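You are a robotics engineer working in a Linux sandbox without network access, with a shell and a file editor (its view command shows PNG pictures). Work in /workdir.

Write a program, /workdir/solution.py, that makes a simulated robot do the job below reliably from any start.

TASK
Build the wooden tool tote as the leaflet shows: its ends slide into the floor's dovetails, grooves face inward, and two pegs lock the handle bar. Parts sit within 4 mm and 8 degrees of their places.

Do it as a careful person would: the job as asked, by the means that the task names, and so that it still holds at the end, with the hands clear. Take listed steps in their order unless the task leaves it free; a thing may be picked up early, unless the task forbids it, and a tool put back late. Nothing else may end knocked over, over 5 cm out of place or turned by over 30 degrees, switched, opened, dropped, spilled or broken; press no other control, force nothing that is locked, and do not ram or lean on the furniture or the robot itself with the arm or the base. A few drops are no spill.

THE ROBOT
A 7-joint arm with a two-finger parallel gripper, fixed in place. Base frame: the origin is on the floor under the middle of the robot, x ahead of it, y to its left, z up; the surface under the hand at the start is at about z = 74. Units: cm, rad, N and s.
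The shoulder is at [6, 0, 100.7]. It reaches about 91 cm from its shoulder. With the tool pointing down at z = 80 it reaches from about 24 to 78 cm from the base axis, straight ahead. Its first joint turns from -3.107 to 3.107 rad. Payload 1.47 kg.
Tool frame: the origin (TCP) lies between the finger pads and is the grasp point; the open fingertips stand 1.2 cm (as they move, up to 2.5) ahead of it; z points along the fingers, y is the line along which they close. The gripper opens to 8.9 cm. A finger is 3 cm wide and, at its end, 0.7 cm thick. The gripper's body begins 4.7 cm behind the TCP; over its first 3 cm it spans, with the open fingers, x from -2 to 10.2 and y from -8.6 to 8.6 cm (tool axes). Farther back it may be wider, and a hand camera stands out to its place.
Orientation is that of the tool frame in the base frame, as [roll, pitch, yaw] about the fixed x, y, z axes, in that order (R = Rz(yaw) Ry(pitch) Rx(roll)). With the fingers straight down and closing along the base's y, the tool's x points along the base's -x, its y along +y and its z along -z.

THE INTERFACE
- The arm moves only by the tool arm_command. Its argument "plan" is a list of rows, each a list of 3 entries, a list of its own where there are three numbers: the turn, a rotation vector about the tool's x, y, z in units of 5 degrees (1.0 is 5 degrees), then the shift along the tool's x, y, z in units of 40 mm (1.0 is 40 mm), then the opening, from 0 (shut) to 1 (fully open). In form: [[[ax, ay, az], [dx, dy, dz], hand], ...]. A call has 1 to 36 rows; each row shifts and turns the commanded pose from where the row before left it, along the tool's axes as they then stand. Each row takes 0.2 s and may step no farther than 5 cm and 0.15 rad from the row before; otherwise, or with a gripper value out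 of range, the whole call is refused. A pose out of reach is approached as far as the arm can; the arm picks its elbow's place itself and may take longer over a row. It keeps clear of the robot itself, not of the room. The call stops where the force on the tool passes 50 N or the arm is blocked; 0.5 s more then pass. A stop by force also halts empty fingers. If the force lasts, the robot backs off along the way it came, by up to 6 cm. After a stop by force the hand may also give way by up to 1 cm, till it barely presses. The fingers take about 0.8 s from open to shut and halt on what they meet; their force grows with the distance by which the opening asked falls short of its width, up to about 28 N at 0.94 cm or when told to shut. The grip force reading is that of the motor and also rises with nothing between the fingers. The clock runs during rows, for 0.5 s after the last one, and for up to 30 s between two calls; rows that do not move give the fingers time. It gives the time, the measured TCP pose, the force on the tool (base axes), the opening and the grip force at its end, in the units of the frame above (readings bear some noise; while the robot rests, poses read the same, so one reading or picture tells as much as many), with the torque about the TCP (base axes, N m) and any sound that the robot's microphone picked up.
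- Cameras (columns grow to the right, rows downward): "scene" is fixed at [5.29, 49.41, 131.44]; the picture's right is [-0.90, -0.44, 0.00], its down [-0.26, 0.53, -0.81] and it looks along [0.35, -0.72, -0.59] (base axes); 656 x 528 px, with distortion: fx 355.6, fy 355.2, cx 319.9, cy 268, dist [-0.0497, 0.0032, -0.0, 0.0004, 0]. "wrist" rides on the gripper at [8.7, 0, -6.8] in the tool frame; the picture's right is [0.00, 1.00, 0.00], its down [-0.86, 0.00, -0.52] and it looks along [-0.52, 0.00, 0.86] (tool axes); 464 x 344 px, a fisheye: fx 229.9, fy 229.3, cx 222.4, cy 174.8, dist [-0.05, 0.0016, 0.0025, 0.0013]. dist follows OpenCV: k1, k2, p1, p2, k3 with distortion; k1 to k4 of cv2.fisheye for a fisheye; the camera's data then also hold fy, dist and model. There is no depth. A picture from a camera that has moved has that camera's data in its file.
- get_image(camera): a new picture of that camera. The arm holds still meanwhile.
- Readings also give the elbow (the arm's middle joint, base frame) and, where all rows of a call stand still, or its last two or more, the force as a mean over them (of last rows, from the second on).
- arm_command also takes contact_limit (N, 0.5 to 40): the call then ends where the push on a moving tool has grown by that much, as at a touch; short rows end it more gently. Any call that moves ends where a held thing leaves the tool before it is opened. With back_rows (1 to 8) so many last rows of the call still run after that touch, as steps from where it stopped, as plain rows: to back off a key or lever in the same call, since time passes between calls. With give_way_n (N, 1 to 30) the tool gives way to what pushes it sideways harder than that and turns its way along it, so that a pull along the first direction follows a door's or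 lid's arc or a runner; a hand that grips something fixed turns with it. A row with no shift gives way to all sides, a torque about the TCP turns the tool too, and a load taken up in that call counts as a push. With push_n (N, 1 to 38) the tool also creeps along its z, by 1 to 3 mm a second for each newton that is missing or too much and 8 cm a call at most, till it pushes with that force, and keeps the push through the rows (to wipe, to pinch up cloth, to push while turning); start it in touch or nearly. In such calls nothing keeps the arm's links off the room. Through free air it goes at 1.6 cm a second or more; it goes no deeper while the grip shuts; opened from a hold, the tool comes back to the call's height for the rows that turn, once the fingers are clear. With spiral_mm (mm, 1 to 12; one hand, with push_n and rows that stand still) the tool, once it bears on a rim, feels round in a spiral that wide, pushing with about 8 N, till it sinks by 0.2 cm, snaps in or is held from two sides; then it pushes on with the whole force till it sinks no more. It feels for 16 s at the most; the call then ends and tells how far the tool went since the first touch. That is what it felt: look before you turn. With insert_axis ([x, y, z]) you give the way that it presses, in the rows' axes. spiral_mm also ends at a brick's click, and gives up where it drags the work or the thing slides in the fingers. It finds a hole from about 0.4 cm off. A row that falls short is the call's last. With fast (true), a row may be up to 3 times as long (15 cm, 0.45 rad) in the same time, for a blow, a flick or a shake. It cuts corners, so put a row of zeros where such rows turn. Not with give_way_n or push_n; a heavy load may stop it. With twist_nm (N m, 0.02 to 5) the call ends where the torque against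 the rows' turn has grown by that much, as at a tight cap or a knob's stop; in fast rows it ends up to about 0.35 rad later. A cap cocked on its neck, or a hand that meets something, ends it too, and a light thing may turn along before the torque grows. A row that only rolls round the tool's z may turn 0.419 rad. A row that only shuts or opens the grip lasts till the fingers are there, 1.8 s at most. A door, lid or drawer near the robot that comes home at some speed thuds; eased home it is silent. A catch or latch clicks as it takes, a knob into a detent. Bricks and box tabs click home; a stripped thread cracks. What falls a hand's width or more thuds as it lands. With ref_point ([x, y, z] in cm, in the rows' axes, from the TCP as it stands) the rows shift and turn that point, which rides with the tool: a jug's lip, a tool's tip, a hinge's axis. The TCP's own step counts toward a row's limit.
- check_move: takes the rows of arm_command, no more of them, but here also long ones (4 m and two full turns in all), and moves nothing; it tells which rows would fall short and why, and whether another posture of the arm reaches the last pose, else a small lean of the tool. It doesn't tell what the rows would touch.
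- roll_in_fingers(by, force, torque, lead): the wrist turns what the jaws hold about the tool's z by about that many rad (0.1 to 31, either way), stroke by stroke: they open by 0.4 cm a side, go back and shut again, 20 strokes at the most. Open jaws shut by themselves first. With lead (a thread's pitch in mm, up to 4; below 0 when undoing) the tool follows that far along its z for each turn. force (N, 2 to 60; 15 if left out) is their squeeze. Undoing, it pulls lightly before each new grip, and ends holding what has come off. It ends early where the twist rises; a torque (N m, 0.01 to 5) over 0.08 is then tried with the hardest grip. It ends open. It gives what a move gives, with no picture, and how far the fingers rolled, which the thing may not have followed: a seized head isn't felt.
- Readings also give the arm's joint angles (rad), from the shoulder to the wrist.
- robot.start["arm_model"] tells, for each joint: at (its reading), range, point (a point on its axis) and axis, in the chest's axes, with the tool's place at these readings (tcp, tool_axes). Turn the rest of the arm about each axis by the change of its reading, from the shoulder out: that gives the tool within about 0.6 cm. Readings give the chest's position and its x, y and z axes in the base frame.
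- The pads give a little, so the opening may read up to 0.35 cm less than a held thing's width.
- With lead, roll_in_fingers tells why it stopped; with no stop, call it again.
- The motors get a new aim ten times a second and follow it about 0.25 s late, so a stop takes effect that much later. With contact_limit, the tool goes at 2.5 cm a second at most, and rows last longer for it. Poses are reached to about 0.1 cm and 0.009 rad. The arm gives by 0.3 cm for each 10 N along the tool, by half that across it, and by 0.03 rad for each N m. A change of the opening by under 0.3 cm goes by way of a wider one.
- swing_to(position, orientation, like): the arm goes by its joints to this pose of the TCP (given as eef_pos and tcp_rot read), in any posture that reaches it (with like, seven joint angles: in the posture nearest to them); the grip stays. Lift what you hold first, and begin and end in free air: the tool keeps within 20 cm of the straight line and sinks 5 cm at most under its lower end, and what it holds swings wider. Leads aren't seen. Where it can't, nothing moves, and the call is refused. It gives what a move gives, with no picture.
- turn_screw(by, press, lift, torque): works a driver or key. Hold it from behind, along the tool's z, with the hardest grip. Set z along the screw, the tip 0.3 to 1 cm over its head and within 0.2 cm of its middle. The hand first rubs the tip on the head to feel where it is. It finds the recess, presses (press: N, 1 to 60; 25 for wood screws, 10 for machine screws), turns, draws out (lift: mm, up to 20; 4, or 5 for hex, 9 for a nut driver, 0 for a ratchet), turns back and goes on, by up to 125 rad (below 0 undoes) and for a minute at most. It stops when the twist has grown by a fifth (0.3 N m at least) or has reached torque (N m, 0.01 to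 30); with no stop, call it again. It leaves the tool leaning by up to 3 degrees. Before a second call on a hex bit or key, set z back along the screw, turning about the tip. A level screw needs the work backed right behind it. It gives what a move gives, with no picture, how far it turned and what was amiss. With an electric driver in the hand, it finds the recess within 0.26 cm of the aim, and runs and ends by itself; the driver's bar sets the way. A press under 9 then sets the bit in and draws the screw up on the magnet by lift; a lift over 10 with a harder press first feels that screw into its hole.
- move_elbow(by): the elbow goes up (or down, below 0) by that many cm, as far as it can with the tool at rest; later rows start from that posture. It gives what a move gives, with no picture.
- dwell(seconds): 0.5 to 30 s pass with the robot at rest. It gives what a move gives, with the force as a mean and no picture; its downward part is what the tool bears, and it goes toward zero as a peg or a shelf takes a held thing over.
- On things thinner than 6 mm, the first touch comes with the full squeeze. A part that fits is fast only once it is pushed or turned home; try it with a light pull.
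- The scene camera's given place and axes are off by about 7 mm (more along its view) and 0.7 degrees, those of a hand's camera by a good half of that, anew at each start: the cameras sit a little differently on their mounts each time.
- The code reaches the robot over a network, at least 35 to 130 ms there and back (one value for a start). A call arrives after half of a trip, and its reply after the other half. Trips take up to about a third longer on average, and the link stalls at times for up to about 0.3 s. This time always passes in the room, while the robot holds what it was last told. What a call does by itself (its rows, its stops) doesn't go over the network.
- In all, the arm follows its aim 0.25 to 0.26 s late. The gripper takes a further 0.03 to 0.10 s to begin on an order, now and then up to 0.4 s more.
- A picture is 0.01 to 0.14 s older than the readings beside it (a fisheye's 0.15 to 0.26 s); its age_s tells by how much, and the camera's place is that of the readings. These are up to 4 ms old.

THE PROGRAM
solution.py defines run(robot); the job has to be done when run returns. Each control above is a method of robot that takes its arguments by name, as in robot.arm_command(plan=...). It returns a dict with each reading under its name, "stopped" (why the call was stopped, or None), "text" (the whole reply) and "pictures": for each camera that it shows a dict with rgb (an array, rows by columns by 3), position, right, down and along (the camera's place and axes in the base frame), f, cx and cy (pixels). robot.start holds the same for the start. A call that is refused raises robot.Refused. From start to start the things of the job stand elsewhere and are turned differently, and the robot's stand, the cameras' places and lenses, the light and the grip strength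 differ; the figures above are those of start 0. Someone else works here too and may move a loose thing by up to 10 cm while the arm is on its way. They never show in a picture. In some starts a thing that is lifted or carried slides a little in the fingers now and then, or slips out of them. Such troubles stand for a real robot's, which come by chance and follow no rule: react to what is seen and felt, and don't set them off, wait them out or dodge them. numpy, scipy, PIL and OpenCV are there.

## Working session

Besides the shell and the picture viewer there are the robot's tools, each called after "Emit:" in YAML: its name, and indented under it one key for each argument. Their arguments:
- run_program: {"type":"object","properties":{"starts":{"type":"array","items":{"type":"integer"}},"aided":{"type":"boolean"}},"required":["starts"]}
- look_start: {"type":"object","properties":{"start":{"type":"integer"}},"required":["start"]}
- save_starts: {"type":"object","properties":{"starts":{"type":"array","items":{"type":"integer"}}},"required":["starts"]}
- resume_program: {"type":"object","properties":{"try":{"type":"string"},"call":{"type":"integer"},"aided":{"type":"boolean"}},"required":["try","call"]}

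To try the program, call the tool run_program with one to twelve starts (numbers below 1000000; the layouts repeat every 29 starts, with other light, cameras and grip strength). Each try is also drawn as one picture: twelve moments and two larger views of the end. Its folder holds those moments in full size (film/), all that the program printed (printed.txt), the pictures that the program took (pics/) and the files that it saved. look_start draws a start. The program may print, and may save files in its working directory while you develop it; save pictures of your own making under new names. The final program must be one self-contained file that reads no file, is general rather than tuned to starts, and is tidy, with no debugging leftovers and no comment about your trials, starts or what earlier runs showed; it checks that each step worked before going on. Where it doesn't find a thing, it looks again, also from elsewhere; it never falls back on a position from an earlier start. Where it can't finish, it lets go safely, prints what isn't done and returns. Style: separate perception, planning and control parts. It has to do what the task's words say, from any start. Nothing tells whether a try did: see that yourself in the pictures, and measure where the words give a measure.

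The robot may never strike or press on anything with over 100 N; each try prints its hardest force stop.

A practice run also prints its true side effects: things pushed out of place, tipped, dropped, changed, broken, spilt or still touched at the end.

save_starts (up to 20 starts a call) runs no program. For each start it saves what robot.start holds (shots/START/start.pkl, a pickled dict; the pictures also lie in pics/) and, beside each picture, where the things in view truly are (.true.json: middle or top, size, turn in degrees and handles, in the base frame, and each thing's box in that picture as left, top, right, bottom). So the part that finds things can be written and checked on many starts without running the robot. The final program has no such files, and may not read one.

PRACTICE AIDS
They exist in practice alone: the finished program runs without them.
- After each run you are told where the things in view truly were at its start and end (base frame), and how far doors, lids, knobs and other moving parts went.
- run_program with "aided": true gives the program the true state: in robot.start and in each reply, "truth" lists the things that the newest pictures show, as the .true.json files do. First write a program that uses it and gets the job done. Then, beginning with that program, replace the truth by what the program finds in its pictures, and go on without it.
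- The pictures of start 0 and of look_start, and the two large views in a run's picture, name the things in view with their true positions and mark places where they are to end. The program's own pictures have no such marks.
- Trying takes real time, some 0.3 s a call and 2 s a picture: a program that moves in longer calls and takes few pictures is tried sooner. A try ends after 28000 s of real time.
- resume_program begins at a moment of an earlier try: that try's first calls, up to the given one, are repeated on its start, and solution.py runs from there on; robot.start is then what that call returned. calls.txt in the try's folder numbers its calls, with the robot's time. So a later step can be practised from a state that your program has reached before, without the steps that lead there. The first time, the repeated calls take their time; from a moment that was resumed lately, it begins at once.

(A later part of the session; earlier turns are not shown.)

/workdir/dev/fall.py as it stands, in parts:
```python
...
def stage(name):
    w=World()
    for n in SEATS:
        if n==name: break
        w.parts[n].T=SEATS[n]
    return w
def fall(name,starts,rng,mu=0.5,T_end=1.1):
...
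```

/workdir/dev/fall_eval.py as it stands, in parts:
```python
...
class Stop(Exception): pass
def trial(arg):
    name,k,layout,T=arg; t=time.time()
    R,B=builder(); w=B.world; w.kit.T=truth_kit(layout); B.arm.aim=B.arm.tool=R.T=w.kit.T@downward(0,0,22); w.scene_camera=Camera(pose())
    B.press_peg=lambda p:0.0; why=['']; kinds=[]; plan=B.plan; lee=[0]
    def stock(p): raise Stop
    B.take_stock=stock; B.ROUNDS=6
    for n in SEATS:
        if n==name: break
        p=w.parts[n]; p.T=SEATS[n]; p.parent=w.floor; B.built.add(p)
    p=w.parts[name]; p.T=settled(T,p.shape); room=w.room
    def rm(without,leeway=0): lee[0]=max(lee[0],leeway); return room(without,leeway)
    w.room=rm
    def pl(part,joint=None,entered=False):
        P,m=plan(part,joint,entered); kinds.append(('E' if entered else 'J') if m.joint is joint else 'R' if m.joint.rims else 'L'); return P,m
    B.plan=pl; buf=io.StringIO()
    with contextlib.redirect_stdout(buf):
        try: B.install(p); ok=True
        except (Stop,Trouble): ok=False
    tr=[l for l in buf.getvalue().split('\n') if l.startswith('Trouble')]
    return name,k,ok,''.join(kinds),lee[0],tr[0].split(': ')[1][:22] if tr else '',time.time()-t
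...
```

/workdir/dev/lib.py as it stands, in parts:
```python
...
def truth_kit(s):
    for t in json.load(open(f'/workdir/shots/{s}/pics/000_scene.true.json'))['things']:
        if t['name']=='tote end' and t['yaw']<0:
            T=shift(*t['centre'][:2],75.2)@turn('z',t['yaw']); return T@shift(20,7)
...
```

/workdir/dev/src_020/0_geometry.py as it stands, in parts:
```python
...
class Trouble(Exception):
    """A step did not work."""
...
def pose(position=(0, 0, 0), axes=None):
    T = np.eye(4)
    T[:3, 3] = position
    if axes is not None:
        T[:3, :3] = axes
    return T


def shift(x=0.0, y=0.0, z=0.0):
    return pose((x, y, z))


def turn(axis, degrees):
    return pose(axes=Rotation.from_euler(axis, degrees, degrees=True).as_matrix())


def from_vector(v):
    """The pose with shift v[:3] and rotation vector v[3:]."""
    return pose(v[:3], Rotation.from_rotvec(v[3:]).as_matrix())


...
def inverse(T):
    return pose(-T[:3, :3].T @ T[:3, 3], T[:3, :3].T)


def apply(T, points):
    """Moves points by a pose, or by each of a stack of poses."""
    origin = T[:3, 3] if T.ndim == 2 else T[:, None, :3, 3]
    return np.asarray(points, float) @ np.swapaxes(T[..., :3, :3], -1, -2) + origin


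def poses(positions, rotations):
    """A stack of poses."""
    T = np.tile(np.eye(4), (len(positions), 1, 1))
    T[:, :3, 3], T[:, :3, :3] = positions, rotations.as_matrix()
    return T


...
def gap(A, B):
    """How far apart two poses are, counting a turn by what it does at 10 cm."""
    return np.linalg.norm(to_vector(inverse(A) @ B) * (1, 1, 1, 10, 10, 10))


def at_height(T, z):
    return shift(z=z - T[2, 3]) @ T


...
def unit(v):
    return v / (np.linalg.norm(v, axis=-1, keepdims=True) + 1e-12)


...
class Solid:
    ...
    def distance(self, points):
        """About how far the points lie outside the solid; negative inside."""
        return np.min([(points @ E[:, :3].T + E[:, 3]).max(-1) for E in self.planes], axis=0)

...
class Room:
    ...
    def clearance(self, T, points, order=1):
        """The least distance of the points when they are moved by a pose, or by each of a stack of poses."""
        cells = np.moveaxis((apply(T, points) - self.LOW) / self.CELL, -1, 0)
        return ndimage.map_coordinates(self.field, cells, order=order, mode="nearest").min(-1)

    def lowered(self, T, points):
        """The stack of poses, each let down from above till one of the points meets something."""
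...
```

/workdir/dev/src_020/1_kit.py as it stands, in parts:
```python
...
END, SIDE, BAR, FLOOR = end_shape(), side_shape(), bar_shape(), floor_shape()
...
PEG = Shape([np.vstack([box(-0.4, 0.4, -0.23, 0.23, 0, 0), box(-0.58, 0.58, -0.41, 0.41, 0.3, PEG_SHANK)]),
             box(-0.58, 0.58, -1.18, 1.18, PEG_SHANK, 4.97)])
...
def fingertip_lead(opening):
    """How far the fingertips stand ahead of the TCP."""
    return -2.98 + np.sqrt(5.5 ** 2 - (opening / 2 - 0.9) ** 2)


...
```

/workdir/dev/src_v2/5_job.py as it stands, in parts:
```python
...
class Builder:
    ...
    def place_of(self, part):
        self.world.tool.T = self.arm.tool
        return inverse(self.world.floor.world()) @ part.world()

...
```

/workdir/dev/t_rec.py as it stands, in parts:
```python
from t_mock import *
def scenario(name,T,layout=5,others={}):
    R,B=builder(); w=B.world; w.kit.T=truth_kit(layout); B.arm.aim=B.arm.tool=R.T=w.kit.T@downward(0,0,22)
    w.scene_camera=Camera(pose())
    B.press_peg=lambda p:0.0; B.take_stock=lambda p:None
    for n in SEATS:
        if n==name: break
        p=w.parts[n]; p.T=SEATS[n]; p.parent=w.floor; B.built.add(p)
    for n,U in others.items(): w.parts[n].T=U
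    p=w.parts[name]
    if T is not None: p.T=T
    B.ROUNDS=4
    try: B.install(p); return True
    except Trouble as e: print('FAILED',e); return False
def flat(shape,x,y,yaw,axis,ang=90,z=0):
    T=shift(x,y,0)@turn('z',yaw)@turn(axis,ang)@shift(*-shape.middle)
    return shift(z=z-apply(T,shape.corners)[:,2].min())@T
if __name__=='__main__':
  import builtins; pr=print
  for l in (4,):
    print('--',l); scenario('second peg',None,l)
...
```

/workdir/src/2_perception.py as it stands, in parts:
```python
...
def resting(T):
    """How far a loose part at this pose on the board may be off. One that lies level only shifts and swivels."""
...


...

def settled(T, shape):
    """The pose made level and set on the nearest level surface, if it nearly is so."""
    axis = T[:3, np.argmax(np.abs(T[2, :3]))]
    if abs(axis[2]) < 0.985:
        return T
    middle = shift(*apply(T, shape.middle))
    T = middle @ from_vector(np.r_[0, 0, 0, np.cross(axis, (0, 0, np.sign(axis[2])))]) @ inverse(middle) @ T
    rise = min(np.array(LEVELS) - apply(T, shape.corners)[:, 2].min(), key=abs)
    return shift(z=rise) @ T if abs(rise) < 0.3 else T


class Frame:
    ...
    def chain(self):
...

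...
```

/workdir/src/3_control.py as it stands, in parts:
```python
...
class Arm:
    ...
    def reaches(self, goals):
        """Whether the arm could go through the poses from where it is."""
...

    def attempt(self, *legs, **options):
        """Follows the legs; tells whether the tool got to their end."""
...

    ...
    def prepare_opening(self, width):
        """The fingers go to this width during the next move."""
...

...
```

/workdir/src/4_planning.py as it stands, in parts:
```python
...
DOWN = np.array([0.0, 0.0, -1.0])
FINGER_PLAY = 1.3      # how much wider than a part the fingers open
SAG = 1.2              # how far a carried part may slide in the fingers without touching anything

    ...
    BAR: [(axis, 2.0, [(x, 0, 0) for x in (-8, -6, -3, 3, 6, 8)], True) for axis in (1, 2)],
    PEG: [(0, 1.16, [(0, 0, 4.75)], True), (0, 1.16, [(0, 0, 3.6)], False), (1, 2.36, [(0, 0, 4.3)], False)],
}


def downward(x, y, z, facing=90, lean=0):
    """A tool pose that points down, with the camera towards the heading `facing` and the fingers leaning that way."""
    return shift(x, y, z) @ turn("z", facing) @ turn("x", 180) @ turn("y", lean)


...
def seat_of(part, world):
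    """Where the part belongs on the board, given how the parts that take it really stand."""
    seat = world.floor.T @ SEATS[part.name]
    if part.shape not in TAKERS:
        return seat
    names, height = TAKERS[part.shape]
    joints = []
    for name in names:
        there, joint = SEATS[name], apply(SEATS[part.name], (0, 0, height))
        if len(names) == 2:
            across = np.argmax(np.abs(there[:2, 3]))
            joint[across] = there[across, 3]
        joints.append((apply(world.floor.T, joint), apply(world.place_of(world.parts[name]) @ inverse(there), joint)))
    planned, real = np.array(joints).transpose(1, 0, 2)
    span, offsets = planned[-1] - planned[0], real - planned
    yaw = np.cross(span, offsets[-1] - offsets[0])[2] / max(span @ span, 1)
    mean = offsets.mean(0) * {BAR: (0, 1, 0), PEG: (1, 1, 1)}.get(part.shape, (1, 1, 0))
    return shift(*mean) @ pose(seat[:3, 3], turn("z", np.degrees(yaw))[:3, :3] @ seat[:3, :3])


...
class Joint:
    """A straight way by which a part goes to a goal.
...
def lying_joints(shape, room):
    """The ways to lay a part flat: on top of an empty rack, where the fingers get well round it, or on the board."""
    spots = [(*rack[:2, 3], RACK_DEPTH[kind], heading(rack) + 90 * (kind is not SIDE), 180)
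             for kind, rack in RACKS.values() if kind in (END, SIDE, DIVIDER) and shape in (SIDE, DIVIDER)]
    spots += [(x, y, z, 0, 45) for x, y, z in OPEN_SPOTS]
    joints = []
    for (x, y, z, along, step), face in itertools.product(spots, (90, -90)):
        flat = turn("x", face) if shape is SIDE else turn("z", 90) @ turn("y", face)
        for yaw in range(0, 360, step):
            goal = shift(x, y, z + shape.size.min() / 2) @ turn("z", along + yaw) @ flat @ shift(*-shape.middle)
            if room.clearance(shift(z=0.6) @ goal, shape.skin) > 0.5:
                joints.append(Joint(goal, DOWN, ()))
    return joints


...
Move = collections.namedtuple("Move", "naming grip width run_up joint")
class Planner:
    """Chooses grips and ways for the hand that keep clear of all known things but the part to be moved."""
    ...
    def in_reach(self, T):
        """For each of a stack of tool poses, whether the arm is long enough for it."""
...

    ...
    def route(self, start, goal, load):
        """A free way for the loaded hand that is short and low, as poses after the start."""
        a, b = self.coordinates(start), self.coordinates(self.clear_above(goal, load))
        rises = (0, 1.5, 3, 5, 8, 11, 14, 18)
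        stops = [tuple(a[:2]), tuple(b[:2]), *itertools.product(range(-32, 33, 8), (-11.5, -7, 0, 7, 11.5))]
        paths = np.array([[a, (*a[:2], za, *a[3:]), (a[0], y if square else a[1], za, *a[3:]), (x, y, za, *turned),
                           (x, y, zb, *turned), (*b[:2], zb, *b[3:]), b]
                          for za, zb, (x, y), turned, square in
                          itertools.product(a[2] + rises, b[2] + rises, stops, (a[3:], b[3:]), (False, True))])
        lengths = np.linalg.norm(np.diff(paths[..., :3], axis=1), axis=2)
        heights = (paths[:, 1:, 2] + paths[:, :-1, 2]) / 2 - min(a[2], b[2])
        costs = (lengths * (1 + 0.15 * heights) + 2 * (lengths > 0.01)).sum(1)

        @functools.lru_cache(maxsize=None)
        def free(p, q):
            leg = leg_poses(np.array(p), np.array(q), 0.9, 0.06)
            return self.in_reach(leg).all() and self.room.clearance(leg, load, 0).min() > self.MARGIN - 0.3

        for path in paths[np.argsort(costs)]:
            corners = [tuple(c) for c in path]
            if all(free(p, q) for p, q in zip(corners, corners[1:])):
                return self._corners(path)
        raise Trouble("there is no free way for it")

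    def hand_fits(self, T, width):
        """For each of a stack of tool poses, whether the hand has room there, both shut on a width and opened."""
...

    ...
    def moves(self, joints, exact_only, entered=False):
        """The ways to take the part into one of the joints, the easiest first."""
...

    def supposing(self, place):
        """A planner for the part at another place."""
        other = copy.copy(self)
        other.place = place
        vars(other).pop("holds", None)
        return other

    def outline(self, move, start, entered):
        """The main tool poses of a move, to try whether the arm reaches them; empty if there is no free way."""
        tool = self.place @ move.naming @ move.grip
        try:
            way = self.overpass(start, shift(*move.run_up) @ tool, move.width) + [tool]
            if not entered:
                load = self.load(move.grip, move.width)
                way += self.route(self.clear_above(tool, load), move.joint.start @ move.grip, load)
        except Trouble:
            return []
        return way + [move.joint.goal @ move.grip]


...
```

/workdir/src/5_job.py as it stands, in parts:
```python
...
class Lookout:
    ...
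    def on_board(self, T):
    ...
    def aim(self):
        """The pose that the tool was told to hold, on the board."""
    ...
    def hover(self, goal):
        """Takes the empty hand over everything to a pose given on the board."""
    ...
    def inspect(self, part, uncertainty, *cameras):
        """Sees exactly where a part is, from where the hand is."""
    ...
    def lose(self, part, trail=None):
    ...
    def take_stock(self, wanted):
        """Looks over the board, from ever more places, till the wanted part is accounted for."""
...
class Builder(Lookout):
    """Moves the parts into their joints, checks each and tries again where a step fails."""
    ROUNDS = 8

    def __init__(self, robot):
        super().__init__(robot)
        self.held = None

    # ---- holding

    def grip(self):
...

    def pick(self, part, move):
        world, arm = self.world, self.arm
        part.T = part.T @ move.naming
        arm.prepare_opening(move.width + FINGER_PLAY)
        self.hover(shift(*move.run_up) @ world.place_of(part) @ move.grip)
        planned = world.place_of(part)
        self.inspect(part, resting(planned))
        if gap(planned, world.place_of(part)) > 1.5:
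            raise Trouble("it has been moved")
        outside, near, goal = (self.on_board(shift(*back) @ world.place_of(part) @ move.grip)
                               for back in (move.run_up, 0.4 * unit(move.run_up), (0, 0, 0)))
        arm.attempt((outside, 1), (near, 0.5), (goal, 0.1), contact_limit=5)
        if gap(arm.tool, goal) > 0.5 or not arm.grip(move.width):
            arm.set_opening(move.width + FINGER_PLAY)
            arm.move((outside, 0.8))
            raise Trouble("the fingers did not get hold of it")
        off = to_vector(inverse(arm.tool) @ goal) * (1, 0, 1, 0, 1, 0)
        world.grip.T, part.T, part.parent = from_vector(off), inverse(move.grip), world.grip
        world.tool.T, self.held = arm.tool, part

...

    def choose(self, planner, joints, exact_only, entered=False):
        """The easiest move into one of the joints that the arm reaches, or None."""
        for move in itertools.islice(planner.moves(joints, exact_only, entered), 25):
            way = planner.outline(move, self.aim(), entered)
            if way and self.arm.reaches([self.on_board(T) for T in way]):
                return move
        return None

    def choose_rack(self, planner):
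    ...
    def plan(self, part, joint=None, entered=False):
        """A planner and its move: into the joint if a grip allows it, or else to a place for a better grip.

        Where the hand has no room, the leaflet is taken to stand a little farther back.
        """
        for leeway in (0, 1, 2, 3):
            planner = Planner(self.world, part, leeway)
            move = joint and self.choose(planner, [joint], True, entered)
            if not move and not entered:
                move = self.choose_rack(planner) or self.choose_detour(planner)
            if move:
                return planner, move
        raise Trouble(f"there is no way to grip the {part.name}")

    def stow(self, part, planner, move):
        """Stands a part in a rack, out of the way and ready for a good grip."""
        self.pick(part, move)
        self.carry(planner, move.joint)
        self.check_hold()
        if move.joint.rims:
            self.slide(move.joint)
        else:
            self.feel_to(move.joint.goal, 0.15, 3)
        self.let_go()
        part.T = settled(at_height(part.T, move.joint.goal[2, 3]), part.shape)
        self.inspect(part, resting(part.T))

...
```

```bash
cd /workdir; cat > dev/ed.py <<'E'
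def sub(f,a,b):
    f='/workdir/src/'+f; s=open(f).read(); assert s.count(a)==1,(f,a,s.count(a)); open(f,'w').write(s.replace(a,b))
E
cd dev; python3 - <<'E'
from ed import sub
P='4_planning.py'
sub(P,'''    PEG: [(0, 1.16, [(0, 0, 4.75)], True), (0, 1.16, [(0, 0, 3.6)], False), (1, 2.36, [(0, 0, 4.3)], False)],
''','''    PEG: [(0, 1.16, [(0, 0, 4.75)], True), (0, 1.16, [(0, 0, 3.6), (0, 0, 2.2)], False),
          (1, 2.36, [(0, 0, 4.3), (0, 0, 5.0)], False), (2, 4.97, [(0, 0, 2.48)], False)],
''')
sub(P,'''    joints = []
    for (x, y, z, along, step), face in itertools.product(spots, (90, -90)):
        flat = turn("x", face) if shape is SIDE else turn("z", 90) @ turn("y", face)
        for yaw in range(0, 360, step):
            goal = shift(x, y, z + shape.size.min() / 2) @ turn("z", along + yaw) @ flat @ shift(*-shape.middle)
''','''    stances = [turn("x", face) if shape is SIDE else turn("z", 90) @ turn("y", face) for face in (90, -90)]
    stances += [turn("x", edge) for edge in (76, -76) if shape is PEG]
    joints = []
    for (x, y, z, along, step), stance in itertools.product(spots, stances):
        lying = stance @ shift(*-shape.middle)
        for yaw in range(0, 360, step):
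            goal = shift(x, y, z - apply(lying, shape.corners)[:, 2].min()) @ turn("z", along + yaw) @ lying
''')
sub(P,'''"""The ways to lay a part flat: on top''','''"""The ways to lay a part down: on top''')
sub(P,'''        """A free way for the loaded hand that is short and low, as poses after the start."""''','''        """A free way for the loaded hand that is short, low and well inside the board, as poses after the start."""''')
sub(P,'''itertools.product(range(-32, 33, 8), (-11.5, -7, 0, 7, 11.5))]''','''itertools.product(range(-32, 33, 8), (-11.5, -9.5, -7, 0, 7, 9.5, 11.5))]''')
sub(P,'''        costs = (lengths * (1 + 0.15 * heights) + 2 * (lengths > 0.01)).sum(1)
''','''        outward = np.maximum(np.abs(paths[..., 1] + (start[:3, :3] @ load[-1])[1]) + spare - 12, 0)
        costs = (lengths * (1 + 0.15 * heights + EDGE * (outward[:, 1:] + outward[:, :-1])) + 2 * (lengths > 0.01)).sum(1)
''')
sub(P,'''    def supposing(self, place):''','''    def _presses(self):
        """Tool poses in the part's frame with the shut fingertips just over its middle."""
        shape, lead = self.part.shape, fingertip_lead(0)
        tips = np.mgrid[-1.6:1.7:0.2, -0.7:0.8:0.35, 0:1].reshape(3, -1).T + (0, 0, lead)
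        rises = poses(np.outer(np.arange(0, 6, 0.1), -DOWN), Rotation.identity())
        for (lean, edge), facing in itertools.product(((0, 0), (0, 1.1), (0, -1.1), (25, -1.4), (-25, 1.4)), range(0, 360, 30)):
            tool = downward(*apply(self.place, shape.middle), facing, lean) @ shift(-edge, 0, -lead)
            grips = inverse(self.place) @ rises @ tool
            yield grips[np.argmax(shape.distance(apply(grips, tips)).min(1) > 0.25)]

    def _crowding(self, x, y):
        """How little room there is around a spot for gripping a lying part; the board's edges count too."""
        ring = [(x + r * np.cos(a), y + r * np.sin(a), z) for r, z in ((3, 2), (6, 2), (8, 7)) for a in np.arange(12) * np.pi / 6]
        room = np.minimum(self.room.clearance(poses(ring, Rotation.identity()), [(0, 0, 0)]), 2)
        return 0.15 * (max(abs(x) - 33, 0) + max(abs(y) - 10, 0)) - room.mean()

    def drags(self):
        """The ways to draw the part off with the fingertips pressed on it, those to the roomiest places first."""
        shape = self.part.shape
        middle = apply(self.place, shape.middle)
        grips = [(grip, self.run_up(self.place, grip, 0)) for grip in self._presses()]
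        steps = [apply(turn("z", angle), (far, 0, 0)) for far in (3, 5, 8, 12) for angle in range(0, 360, 15)]
        for step in sorted(steps, key=lambda step: self._crowding(*(middle + step)[:2]) + 0.01 * np.linalg.norm(step)):
            way = poses(np.outer(np.linspace(0, 1, 25), step), Rotation.identity()) @ self.place
            if self.room.clearance(shift(z=0.3) @ way, shape.skin).min() > -0.12:
                for grip, run_up in grips:
                    if run_up is not None and self.hand_fits(way[::3] @ grip, 0).all():
                        yield Move(pose(), grip, 0, run_up, Joint(way[-1], unit(step), ()))

    def supposing(self, place):''')
sub(P,'''        outward = np.maximum(np.abs(paths[..., 1] + (start[:3, :3] @ load[-1])[1]) + spare - 12, 0)
''','''        below = apply(start, load[load[:, 2] > 2.6])[:, 1] - a[1]
        outward = np.maximum(np.maximum(paths[..., 1] + below.max(), -paths[..., 1] - below.min()) - 11, 0)
''')
sub(P,"SAG = 1.2 ","EDGE = 0.15\nSAG = 1.2 ")
J='5_job.py'
sub(J,'''    def pick(self, part, move):
        world, arm = self.world, self.arm
        part.T = part.T @ move.naming
        arm.prepare_opening(move.width + FINGER_PLAY)
        self.hover(shift(*move.run_up) @ world.place_of(part) @ move.grip)
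        planned = world.place_of(part)
        self.inspect(part, resting(planned))
        if gap(planned, world.place_of(part)) > 1.5:
            raise Trouble("it has been moved")
''','''    def approach(self, part, move, opening):
        """Takes the hand to the start of a move and sees that the part is still there."""
        part.T = part.T @ move.naming
        planned = self.world.place_of(part)
        self.arm.prepare_opening(opening)
        self.hover(shift(*move.run_up) @ planned @ move.grip)
        self.inspect(part, resting(planned))
        if gap(planned, self.world.place_of(part)) > 1.5:
            raise Trouble("it has been moved")

    def drag(self, part, move):
        """Presses the shut fingertips on a part, draws it along and sees where it has got to."""
        world, arm = self.world, self.arm
        self.approach(part, move, 0)
        touch = self.on_board(world.place_of(part) @ move.grip)
        arm.attempt((touch, 0.4), (shift(z=-0.8) @ touch, 0.1), contact_limit=3)
        arm.attempt((at_height(self.on_board(move.joint.goal @ move.grip), arm.aim[2, 3]), 0.25), push_n=5)
        arm.move(*[(shift(z=3) @ arm.aim, 0.6)] * 2)
        self.lose(part, [world.place_of(part), move.joint.goal])
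        self.take_stock(part)

    def pick(self, part, move):
        world, arm = self.world, self.arm
        self.approach(part, move, move.width + FINGER_PLAY)
''')
sub(J,'''    def choose(self, planner, joints, exact_only, entered=False):
        """The easiest move into one of the joints that the arm reaches, or None."""
        for move in itertools.islice(planner.moves(joints, exact_only, entered), 25):
            way = planner.outline(move, self.aim(), entered)
            if way and self.arm.reaches([self.on_board(T) for T in way]):
                return move
        return None
''','''    def first_in_reach(self, planner, moves, straight):
        for move in itertools.islice(moves, 25):
            way = planner.outline(move, self.aim(), straight)
            if way and self.arm.reaches([self.on_board(T) for T in way]):
                return move
        return None

    def choose(self, planner, joints, exact_only, entered=False):
        """The easiest move into one of the joints that the arm reaches, or None."""
        return self.first_in_reach(planner, planner.moves(joints, exact_only, entered), entered)
''')
sub(J,'''                return planner, move
        raise Trouble(f"there is no way to grip the {part.name}")
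''','''                return planner, move
        move = self.first_in_reach(planner, planner.drags(), True)
        if not move:
            raise Trouble(f"there is no way to grip the {part.name}")
        return planner, move
''')
sub(J,'''        """Stands a part in a rack, out of the way and ready for a good grip."""
''','''        """Brings a part to a place out of the way, where it can be gripped better."""
        if not move.width:
            return self.drag(part, move)
''')
sub(J,"ROUNDS = 8","ROUNDS = 10")
sub(P,'''    def outline(self, move, start, entered):
        """The main tool poses of a move, to try whether the arm reaches them; empty if there is no free way."""''','''    def outline(self, move, start, straight):
        """The main tool poses of a move, straight or carried, to try whether the arm reaches them; or none."""''')
sub(P,'''            if not entered:
                load = self.load''','''            if not straight:
                load = self.load''')
s=open('fall_eval.py').read()
s=s.replace("    def stock(p): raise Stop\n","""    def stock(p):
        if not kinds or kinds[-1]!='D' or kinds.count('D')>3: raise Stop
        T=shift(z=.1)@B.trails[p][-1]; w.missing.discard(p); p.T=settled(fall(name,[(T,T)],np.random.default_rng(0),T_end=.5)[0][0],p.shape); kinds.append('')
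""").replace("'R' if m.joint.rims else 'L'","'R' if m.joint.rims else 'L' if m.width else 'D'").replace("B.ROUNDS=6","B.ROUNDS=7")
open('fall_eval.py','w').write(s)
E
python3 t_routes.py '[4,5,10,20]' | cut -c1-170
```

```text
20 ['416 second peg stow  w1.2 (31.0 5.7 5.3 f90 t-0,-15) -> (25.0 5.7 5.4 f90 t-0,-15) 0.4s']
first end      -20,-7,5 0,0,5 0,0,4 12,-11,4  | 4
second end     -27,-7,5 -16,-7,5 -16,-7,4 -11,-11,4  | 4
first side     27,-6,4 27,-6,7 27,10,7 6,9,8 6,9,12 0,6,12  | 2
first side     27,-6,5 27,-6,8 27,10,8 6,9,8 6,9,12 0,6,12  | 1
first side     27,-6,4 27,-6,9 27,7,9 6,7,10 6,7,12 0,6,12  | 1
second side    27,-12,4 27,-10,4 6,-10,4 6,-10,12 0,-6,12  | 4
first divider  -22,9,4 -22,9,12 -22,10,12 -8,10,12 -8,10,10 5,0,10  | 2
first divider  -22,8,4 -22,8,12 -22,10,12 -8,10,12 -8,10,10 5,0,10  | 1
first divider  -22,9,4 -22,9,12 -22,10,12 -8,10,12 -8,10,10 6,0,10  | 1
second divider -30,9,4 -30,9,12 -8,10,12 -8,10,10 0,0,10  | 1
second divider -30,8,4 -30,8,9 -16,0,9 -16,0,18 0,0,18 0,0,10  | 1
second divider -30,9,4 -30,9,9 -16,0,9 -16,0,18 0,0,18 0,0,10  | 1
second divider -30,8,4 -30,8,6 -16,-4,6 -16,-4,18 0,0,18 0,0,10  | 1
third divider  -34,-7,4 -34,-7,5 -16,-4,5 -16,-4,18 -6,0,18 -6,0,10  | 3
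third divider  -34,-7,4 -34,-7,6 -16,-4,6 -16,-4,18 -5,0,18 -5,0,10  | 1
handle bar     0,12,4 0,12,7 29,9,7 29,9,12 29,0,12  | 1
handle bar     0,12,4 0,12,5 29,10,5 29,10,12 29,0,12  | 1
handle bar     0,12,4 0,12,12 29,7,12 29,0,12  | 1
handle bar     0,12,3 0,12,6 13,10,6 13,10,20 29,0,20 29,0,12  | 1
first peg      25,6,5 16,7,5 16,7,16 14,0,16  | 4
second peg     31,6,5 31,-9,5 -16,-9,5 -16,-9,16 -14,0,16  | 1
second peg     31,6,5 31,10,5 -16,10,5 -16,10,16 -14,0,16  | 1
second peg     31,6,5 31,10,5 -8,10,5 -8,10,17 -14,0,17 -14,0,16  | 1
second peg     31,6,5 25,6,5  | 1
second peg     25,6,5 25,10,5 -16,10,5 -16,10,16 -14,0,16  | 1
475.79999999998404 19.63002920150757
```

```bash
cd /workdir/dev; python3 - <<'E'
from ed import sub
P='4_planning.py'
sub(P,'''        below = apply(start, load[load[:, 2] > 2.6])[:, 1] - a[1]
        outward = np.maximum(np.maximum(paths[..., 1] + below.max(), -paths[..., 1] - below.min()) - 11, 0)
        costs = (lengths * (1 + 0.15 * heights + EDGE * (outward[:, 1:] + outward[:, :-1])) + 2 * (lengths > 0.01)).sum(1)
''','''        outward = np.maximum(np.abs(paths[..., 1]) + np.ptp(apply(self.place, self.part.shape.corners)[:, 1]) / 2 - 13, 0)
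        risks = 0.15 * heights + 0.25 * (outward[:, 1:] + outward[:, :-1])
        costs = (lengths * (1 + risks) + 2 * (lengths > 0.01)).sum(1)
''')
sub(P,"EDGE = 0.15\n","")
E
python3 t_routes.py '[4,5]' | cut -c1-170;  python3 fall.py >/dev/null; timeout 480 python3 fall_eval.py 'peg' 1
```

```text
first end      -20,-7,5 8,-7,5 8,-7,4 12,-11,4  | 2
second end     -27,-7,5 -16,-7,5 -16,-7,4 -11,-11,4  | 2
first side     27,-6,5 27,-6,8 27,10,8 6,9,8 6,9,12 0,6,12  | 1
first side     27,-6,4 27,-6,7 27,10,7 6,9,8 6,9,12 0,6,12  | 1
second side    27,-12,4 6,-10,4 6,-10,12 0,-6,12  | 2
first divider  -22,8,4 -22,8,12 -22,10,12 -8,10,12 -8,10,10 5,0,10  | 1
first divider  -23,8,4 -22,8,12 -22,10,12 -8,10,12 -8,10,10 6,0,10  | 1
second divider -30,9,4 -30,9,12 -8,10,12 -8,10,10 0,0,10  | 1
second divider -30,9,4 -30,9,5 -16,7,5 -16,7,18 0,0,18 0,0,10  | 1
third divider  -34,-7,4 -34,-7,5 -34,-4,5 -16,-4,5 -16,-4,18 -6,0,18 -6,0,10  | 1
third divider  -34,-7,4 -34,-7,5 -34,-4,5 -16,-4,5 -16,-4,18 -5,0,18 -5,0,10  | 1
handle bar     0,12,3 29,11,3 29,11,12 29,0,12  | 2
first peg      25,6,5 16,7,5 16,7,16 14,0,16  | 2
second peg     31,6,5 31,-9,5 -16,-9,5 -16,-9,16 -14,0,16  | 1
second peg     31,6,5 31,10,5 -16,10,5 -16,10,16 -14,0,16  | 1
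452.0999999999852 14.33179497718811
first peg       ok 38/40 (leeway 5) 4s {'J': 11, 'DRJ': 1, 'LJ': 12, 'LRJ': 6, 'RJ': 4, 'DLRJ': 2, 'DJ': 2} FAIL 31 34
second peg      ok 37/40 (leeway 2) 3s {'J': 17, 'RJ': 4, 'LRJ': 3, 'LJ': 11, 'DLRJ': 2} FAIL 28 33 38D
```

```bash
cd /workdir/dev; timeout 570 python3 fall_eval.py 'divider,end,side,bar' 1
```

```text
first end       ok 39/40 (leeway 2) 1s {'J': 18, 'RJ': 16, 'DDRJ': 1, 'DRJ': 1, 'LRJ': 3} FAIL 36
second end      ok 40/40 (leeway 0) 1s {'J': 27, 'RJ': 13} FAIL 
first side      ok 39/40 (leeway 3) 1s {'J': 22, 'DRJ': 2, 'RRJ': 4, '': 4, 'E': 5, 'RJ': 1, 'DRRJ': 1} FAIL 14DDDD()
second side     ok 40/40 (leeway 0) 1s {'J': 22, 'RJ': 4, 'RRJ': 4, '': 5, 'E': 5} FAIL 
first divider   ok 30/40 (leeway 5) 3s {'J': 9, 'DDLRJ': 2, 'DLRJ': 2, 'RJ': 7, 'LRJ': 2, 'E': 6, 'DDDRJ': 1, '': 1} FAIL 9 10 11 22 26 28DDDD() 29 30 31 34
second divider  ok 33/40 (leeway 3) 2s {'J': 14, 'DRJ': 1, 'RJ': 7, 'DDDRJ': 2, '': 3, 'E': 6} FAIL 5DDDD() 12DDDD() 13 25 29 31 32
third divider   ok 39/40 (leeway 7) 3s {'J': 18, 'RJ': 9, 'DRJ': 7, 'E': 5} FAIL 13DDDD()
handle bar      ok 40/40 (leeway 0) 2s {'JE': 40} FAIL 
```

```bash
cd /workdir/dev; python3 t_why3.py 'divider,peg,end,side' | cut -c1-110
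```

```text
first end 36 mid [ 3.3 -10.1 1.5] up [1. 0. 0.] holds [0, 0, 0] runup [0, 0, 0]
first side 14 mid [3.5 9.6 2.7] up [0. 0.78 0.63] holds [0, 0] runup [0, 0]
first divider 9 mid [-0.8 21. -0.8] up [1. 0. 0.] holds [0, 0] runup [0, 0]
first divider 10 mid [-3. 24.2 -0.8] up [-1. 0. 0.] holds [0, 0] runup [0, 0]
first divider 11 mid [-0.9 21.1 -0.8] up [-1. 0. 0.] holds [0, 0] runup [0, 0]
first divider 22 mid [-18.7 8.4 1.3] up [-0.95 0. -0.32] holds [0, 0] runup [0, 0]
first divider 26 mid [-19. 26.7 -0.8] up [ 1. 0. -0.] holds [0, 0] runup [0, 0]
first divider 28 mid [-18.2 8.4 0.4] up [ 1. -0. 0.] holds [0, 0] runup [0, 0]
first divider 29 mid [-10.1 25.2 -0.8] up [-1. -0. 0.] holds [0, 0] runup [0, 0]
first divider 30 mid [-2.4 24. -0.8] up [ 1. 0. -0.] holds [0, 0] runup [0, 0]
first divider 31 mid [-11.6 26.2 -0.8] up [-1. 0. 0.] holds [0, 0] runup [0, 0]
first divider 34 mid [ 4.8 -2. 5.4] up [-0.83 0.4 0.39] holds [0, 0] runup [0, 0]
second divider 5 mid [-17.7 5.8 0.4] up [-1. 0. -0.] holds [0, 0] runup [0, 0]
second divider 12 mid [-9.3 -1.7 7.2] up [0.23 0.97 0. ] holds [0, 0] runup [0, 0]
second divider 13 mid [-7.9 2.6 5.5] up [0.78 0.63 0. ] holds [0, 0] runup [0, 0]
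second divider 25 mid [-33.5 8.3 1.3] up [ 0.95 0. -0.33] holds [0, 0] runup [0, 0]
second divider 29 mid [-19.5 7.9 1.7] up [0.89 0.01 0.45] holds [0, 0] runup [0, 0]
second divider 31 mid [-4.1 26.6 -0.8] up [-1. 0. 0.] holds [0, 0] runup [0, 0]
second divider 32 mid [-1. 21.4 -0.8] up [-1. -0. -0.] holds [0, 0] runup [0, 0]
third divider 13 mid [ 0.9 -9. 0.4] up [-1. -0. 0.] holds [0, 0] runup [0, 0]
first peg 31 mid [15.6 3.8 0.9] up [-0. 0.97 0.25] holds [0, 0, 0, 0] runup [0, 0, 0, 0]
first peg 34 mid [14.1 6. 1.2] up [-0. -1. 0.] holds [0, 0, 0, 0] runup [0, 0, 0, 0]
second peg 28 mid [14.5 -6.3 0.9] up [ 0. -0.97 0.25] holds [0, 0, 0, 0] runup [0, 0, 0, 0]
second peg 33 mid [-14.5 -6.7 0.9] up [ 0. -0.97 0.25] holds [0, 0, 0, 0] runup [0, 0, 0, 0]
second peg 38 mid [-12.4 16.3 0.1] up [-0.95 -0.03 0.32] holds [0, 0, 0, 0] runup [0, 0, 0, 0]
```

```bash
cd /workdir/dev; cat > t_drag.py <<'E'
from fall import *
D=pickle.load(open('falls.pkl','rb'))
for name,k in eval(sys.argv[1]):
    layout,_,T=D[name][k]
    w=stage(name); w.kit.T=truth_kit(layout); p=w.parts[name]; p.T=settled(T,p.shape); P=Planner(w,p,3)
    G=list(P._presses()); tools=P.place@np.array(G)
    print(name,k,'reach',P.in_reach(tools).sum(),'fits',P.hand_fits(tools,0).sum(),'runup',sum(P.run_up(P.place,g,0) is not None for g in G),'clear %.2f'%P.room.clearance(shift(z=.3)@P.place,p.shape.skin),end=' ')
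    M=list(itertools.islice(P.drags(),200)); print('drags',len(M),[np.round(m.joint.goal[:2,3]-P.place[:2,3],1).tolist() for m in M[:1]], 'outl',sum(bool(P.outline(m,downward(0,0,22),True)) for m in M[:10]))
E
python3 t_drag.py "[('first divider',22),('first divider',28),('second divider',25),('second divider',29),('second divider',5),('third divider',13),('first peg',31),('second peg',28),('second peg',33),('first end',36),('first side',14)]"
```

```text
first divider 22 reach 20 fits 12 runup 2 clear 0.22 drags 0 [] outl 0
first divider 28 reach 34 fits 18 runup 4 clear 0.03 drags 8 [[-0.0, -5.0]] outl 8
second divider 25 reach 4 fits 4 runup 0 clear 0.11 drags 0 [] outl 0
second divider 29 reach 20 fits 14 runup 0 clear -0.13 drags 0 [] outl 0
second divider 5 reach 60 fits 23 runup 30 clear 0.14 drags 90 [[0.0, 3.0]] outl 10
third divider 13 reach 60 fits 8 runup 17 clear 0.02 drags 200 [[-2.6, -1.5]] outl 10
first peg 31 reach 60 fits 3 runup 0 clear 0.05 drags 0 [] outl 0
second peg 28 reach 60 fits 0 runup 2 clear 0.15 drags 0 [] outl 0
second peg 33 reach 60 fits 2 runup 4 clear 0.14 drags 0 [] outl 0
first end 36 reach 60 fits 59 runup 60 clear -0.29 drags 0 [] outl 0
first side 14 reach 60 fits 54 runup 17 clear 0.15 drags 141 [[-3.0, 0.0]] outl 10
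```

```bash
cd /workdir/dev; python3 - <<'E'
from ed import sub
P='4_planning.py'
s=open('../src/'+P).read()
a=s.index('    def _presses(self):'); b=s.index('    def supposing(self, place):')
s=s[:a]+'''    def _presses(self):
        """Tool poses in the part's frame with the shut fingertips just over its middle."""
        shape, lead = self.part.shape, fingertip_lead(0)
        tips = np.mgrid[-1.6:1.7:0.2, -0.7:0.8:0.35, 0:1].reshape(3, -1).T + (0, 0, lead)
        rises = poses(np.outer(np.arange(0, 6, 0.1), -DOWN), Rotation.identity())
        for (lean, edge), facing in itertools.product(PRESSES, range(0, 360, 30)):
            tool = downward(*apply(self.place, shape.middle), facing, lean) @ shift(-edge, 0, -lead)
            grips = inverse(self.place) @ rises @ tool
            yield grips[np.argmax(shape.distance(apply(grips, tips)).min(1) > 0.6)]

    def _promise(self, place):
        """How good it would be to have drawn the part to a place, where it falls flat if it can."""
        shape = self.part.shape
        flat = self.room.lowered(levelled(place, shape, np.argmin(shape.size))[None], shape.skin)[0]
        x, y, z = apply(place, shape.middle)
        if apply(flat, shape.middle)[2] < z - 0.4:
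            place = settled(shift(z=0.2) @ flat, shape)
        grips = sum(len(hold[0]) for hold in self.supposing(place).holds)
        return min(grips, 25) - 0.2 * gap(self.place, place) - max(abs(x) - 34, 0) - 2 * max(abs(y) - 11, 0)

    def drags(self):
        """The ways to draw the part off with the fingertips pressed on it, the most promising first."""
        skin = self.part.shape.skin + np.linalg.solve(self.place[:3, :3], (0, 0, 0.3))
        grips = [(grip, self.run_up(self.place, grip, 0)) for grip in self._presses()]
        moves, least = [], min(self.room.clearance(self.place, skin), 0) - 0.12
        for far, angle in itertools.product((2, 4, 7, 11), range(0, 360, 30)):
            way = np.array([shift(*apply(turn("z", angle), (x, 0, 0))) @ self.place for x in np.linspace(0, far, 22)])
            if self.room.clearance(way, skin).min() > least:
                joint = Joint(way[-1], unit(way[-1, :3, 3] - way[0, :3, 3]), ())
                moves.append([Move(pose(), grip, 0, run_up, joint) for grip, run_up in grips
                              if run_up is not None and self.hand_fits(way[::3] @ grip, 0).all()])
        return itertools.chain(*sorted(filter(None, moves), key=lambda same: -self._promise(same[0].joint.goal)))

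'''+s[b:]
open('../src/'+P,'w').write(s)
sub(P,'''

def downward(x, y''','''
# How the shut fingertips can press on a part: their lean, and how far from their middle they touch.
PRESSES = [(0, 0), (0, 1.1), (0, -1.1), (20, -1.4), (-20, 1.4), (40, -1.4), (-40, 1.4)]


def downward(x, y''')
sub(P,"0.25 * (outward[:, 1:]","0.7 * (outward[:, 1:]")
sub('2_perception.py','''def settled(T, shape):
    """The pose made level and set on the nearest level surface, if it nearly is so."""
    axis = T[:3, np.argmax(np.abs(T[2, :3]))]
    if abs(axis[2]) < 0.985:
        return T
    middle = shift(*apply(T, shape.middle))
    T = middle @ from_vector(np.r_[0, 0, 0, np.cross(axis, (0, 0, np.sign(axis[2])))]) @ inverse(middle) @ T
''','''def levelled(T, shape, axis):
    """The pose turned about the shape's middle till one of its axes is vertical."""
    up, middle = np.copysign(1, T[2, axis]) * T[:3, axis], shift(*apply(T, shape.middle))
    tilt = unit(np.cross(up, (0, 0, 1))) * np.arccos(min(up[2], 1))
    return middle @ from_vector(np.r_[0, 0, 0, tilt]) @ inverse(middle) @ T


def settled(T, shape):
    """The pose made level and set on the nearest level surface, if it nearly is so."""
    if np.abs(T[2, :3]).max() < 0.985:
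        return T
    T = levelled(T, shape, np.argmax(np.abs(T[2, :3])))
''')
sub('5_job.py',"(shift(z=-0.8) @ touch, 0.1)","(shift(z=-1.3) @ touch, 0.1)")
E
python3 t_routes.py '[4,5]' | grep -v " end" | cut -c1-170;  python3 fall.py >/dev/null; timeout 480 python3 fall_eval.py 'divider' 1
```

```text
first side     27,-6,5 27,-6,8 27,10,8 6,9,8 6,9,12 0,6,12  | 1
first side     27,-6,4 27,-6,7 27,10,7 6,9,8 6,9,12 0,6,12  | 1
second side    27,-12,4 6,-10,4 6,-10,12 0,-6,12  | 2
first divider  -22,8,4 -22,8,12 -22,10,12 -8,10,12 -8,10,10 5,0,10  | 1
first divider  -23,8,4 -22,8,12 -22,10,12 -8,10,12 -8,10,10 6,0,10  | 1
second divider -30,9,4 -24,8,4 -24,8,18 0,0,18 0,0,10  | 1
second divider -30,8,4 -30,8,5 -30,7,5 -16,7,5 -16,7,18 0,0,18 0,0,10  | 1
third divider  -34,-7,4 -34,-7,5 -34,-4,5 -16,-4,5 -16,-4,18 -6,0,18 -6,0,10  | 1
third divider  -33,-7,4 -33,-7,6 -33,-4,6 -16,-4,6 -16,-4,18 -5,0,18 -5,0,10  | 1
handle bar     0,12,3 29,11,3 29,11,12 29,0,12  | 2
first peg      25,6,5 16,7,5 16,7,16 14,0,16  | 2
second peg     31,6,5 31,-10,5 -16,-10,5 -16,-10,16 -14,0,16  | 1
second peg     31,6,5 31,10,5 -16,10,5 -16,10,16 -14,0,16  | 1
452.89999999998514 15.033353090286255
first divider   ok 31/40 (leeway 6) 3s {'J': 9, 'DDRJ': 1, 'DDLRJ': 1, 'DLRJ': 3, 'RJ': 7, 'LRJ': 2, 'E': 6, 'DJ': 1, '': 1} FAIL 9 10 11 22DDDD() 23DDDD() 26 29 30 31
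second divider  ok 39/40 (leeway 8) 3s {'J': 15, 'LRJ': 2, 'DRJ': 4, 'DLRJ': 4, 'RJ': 5, '': 3, 'E': 6} FAIL 30DDDD()
third divider   ok 40/40 (leeway 9) 4s {'J': 20, 'RJ': 6, 'DRJ': 7, 'E': 5, 'DDRJ': 1, 'DDDLRJ': 1} FAIL 
```

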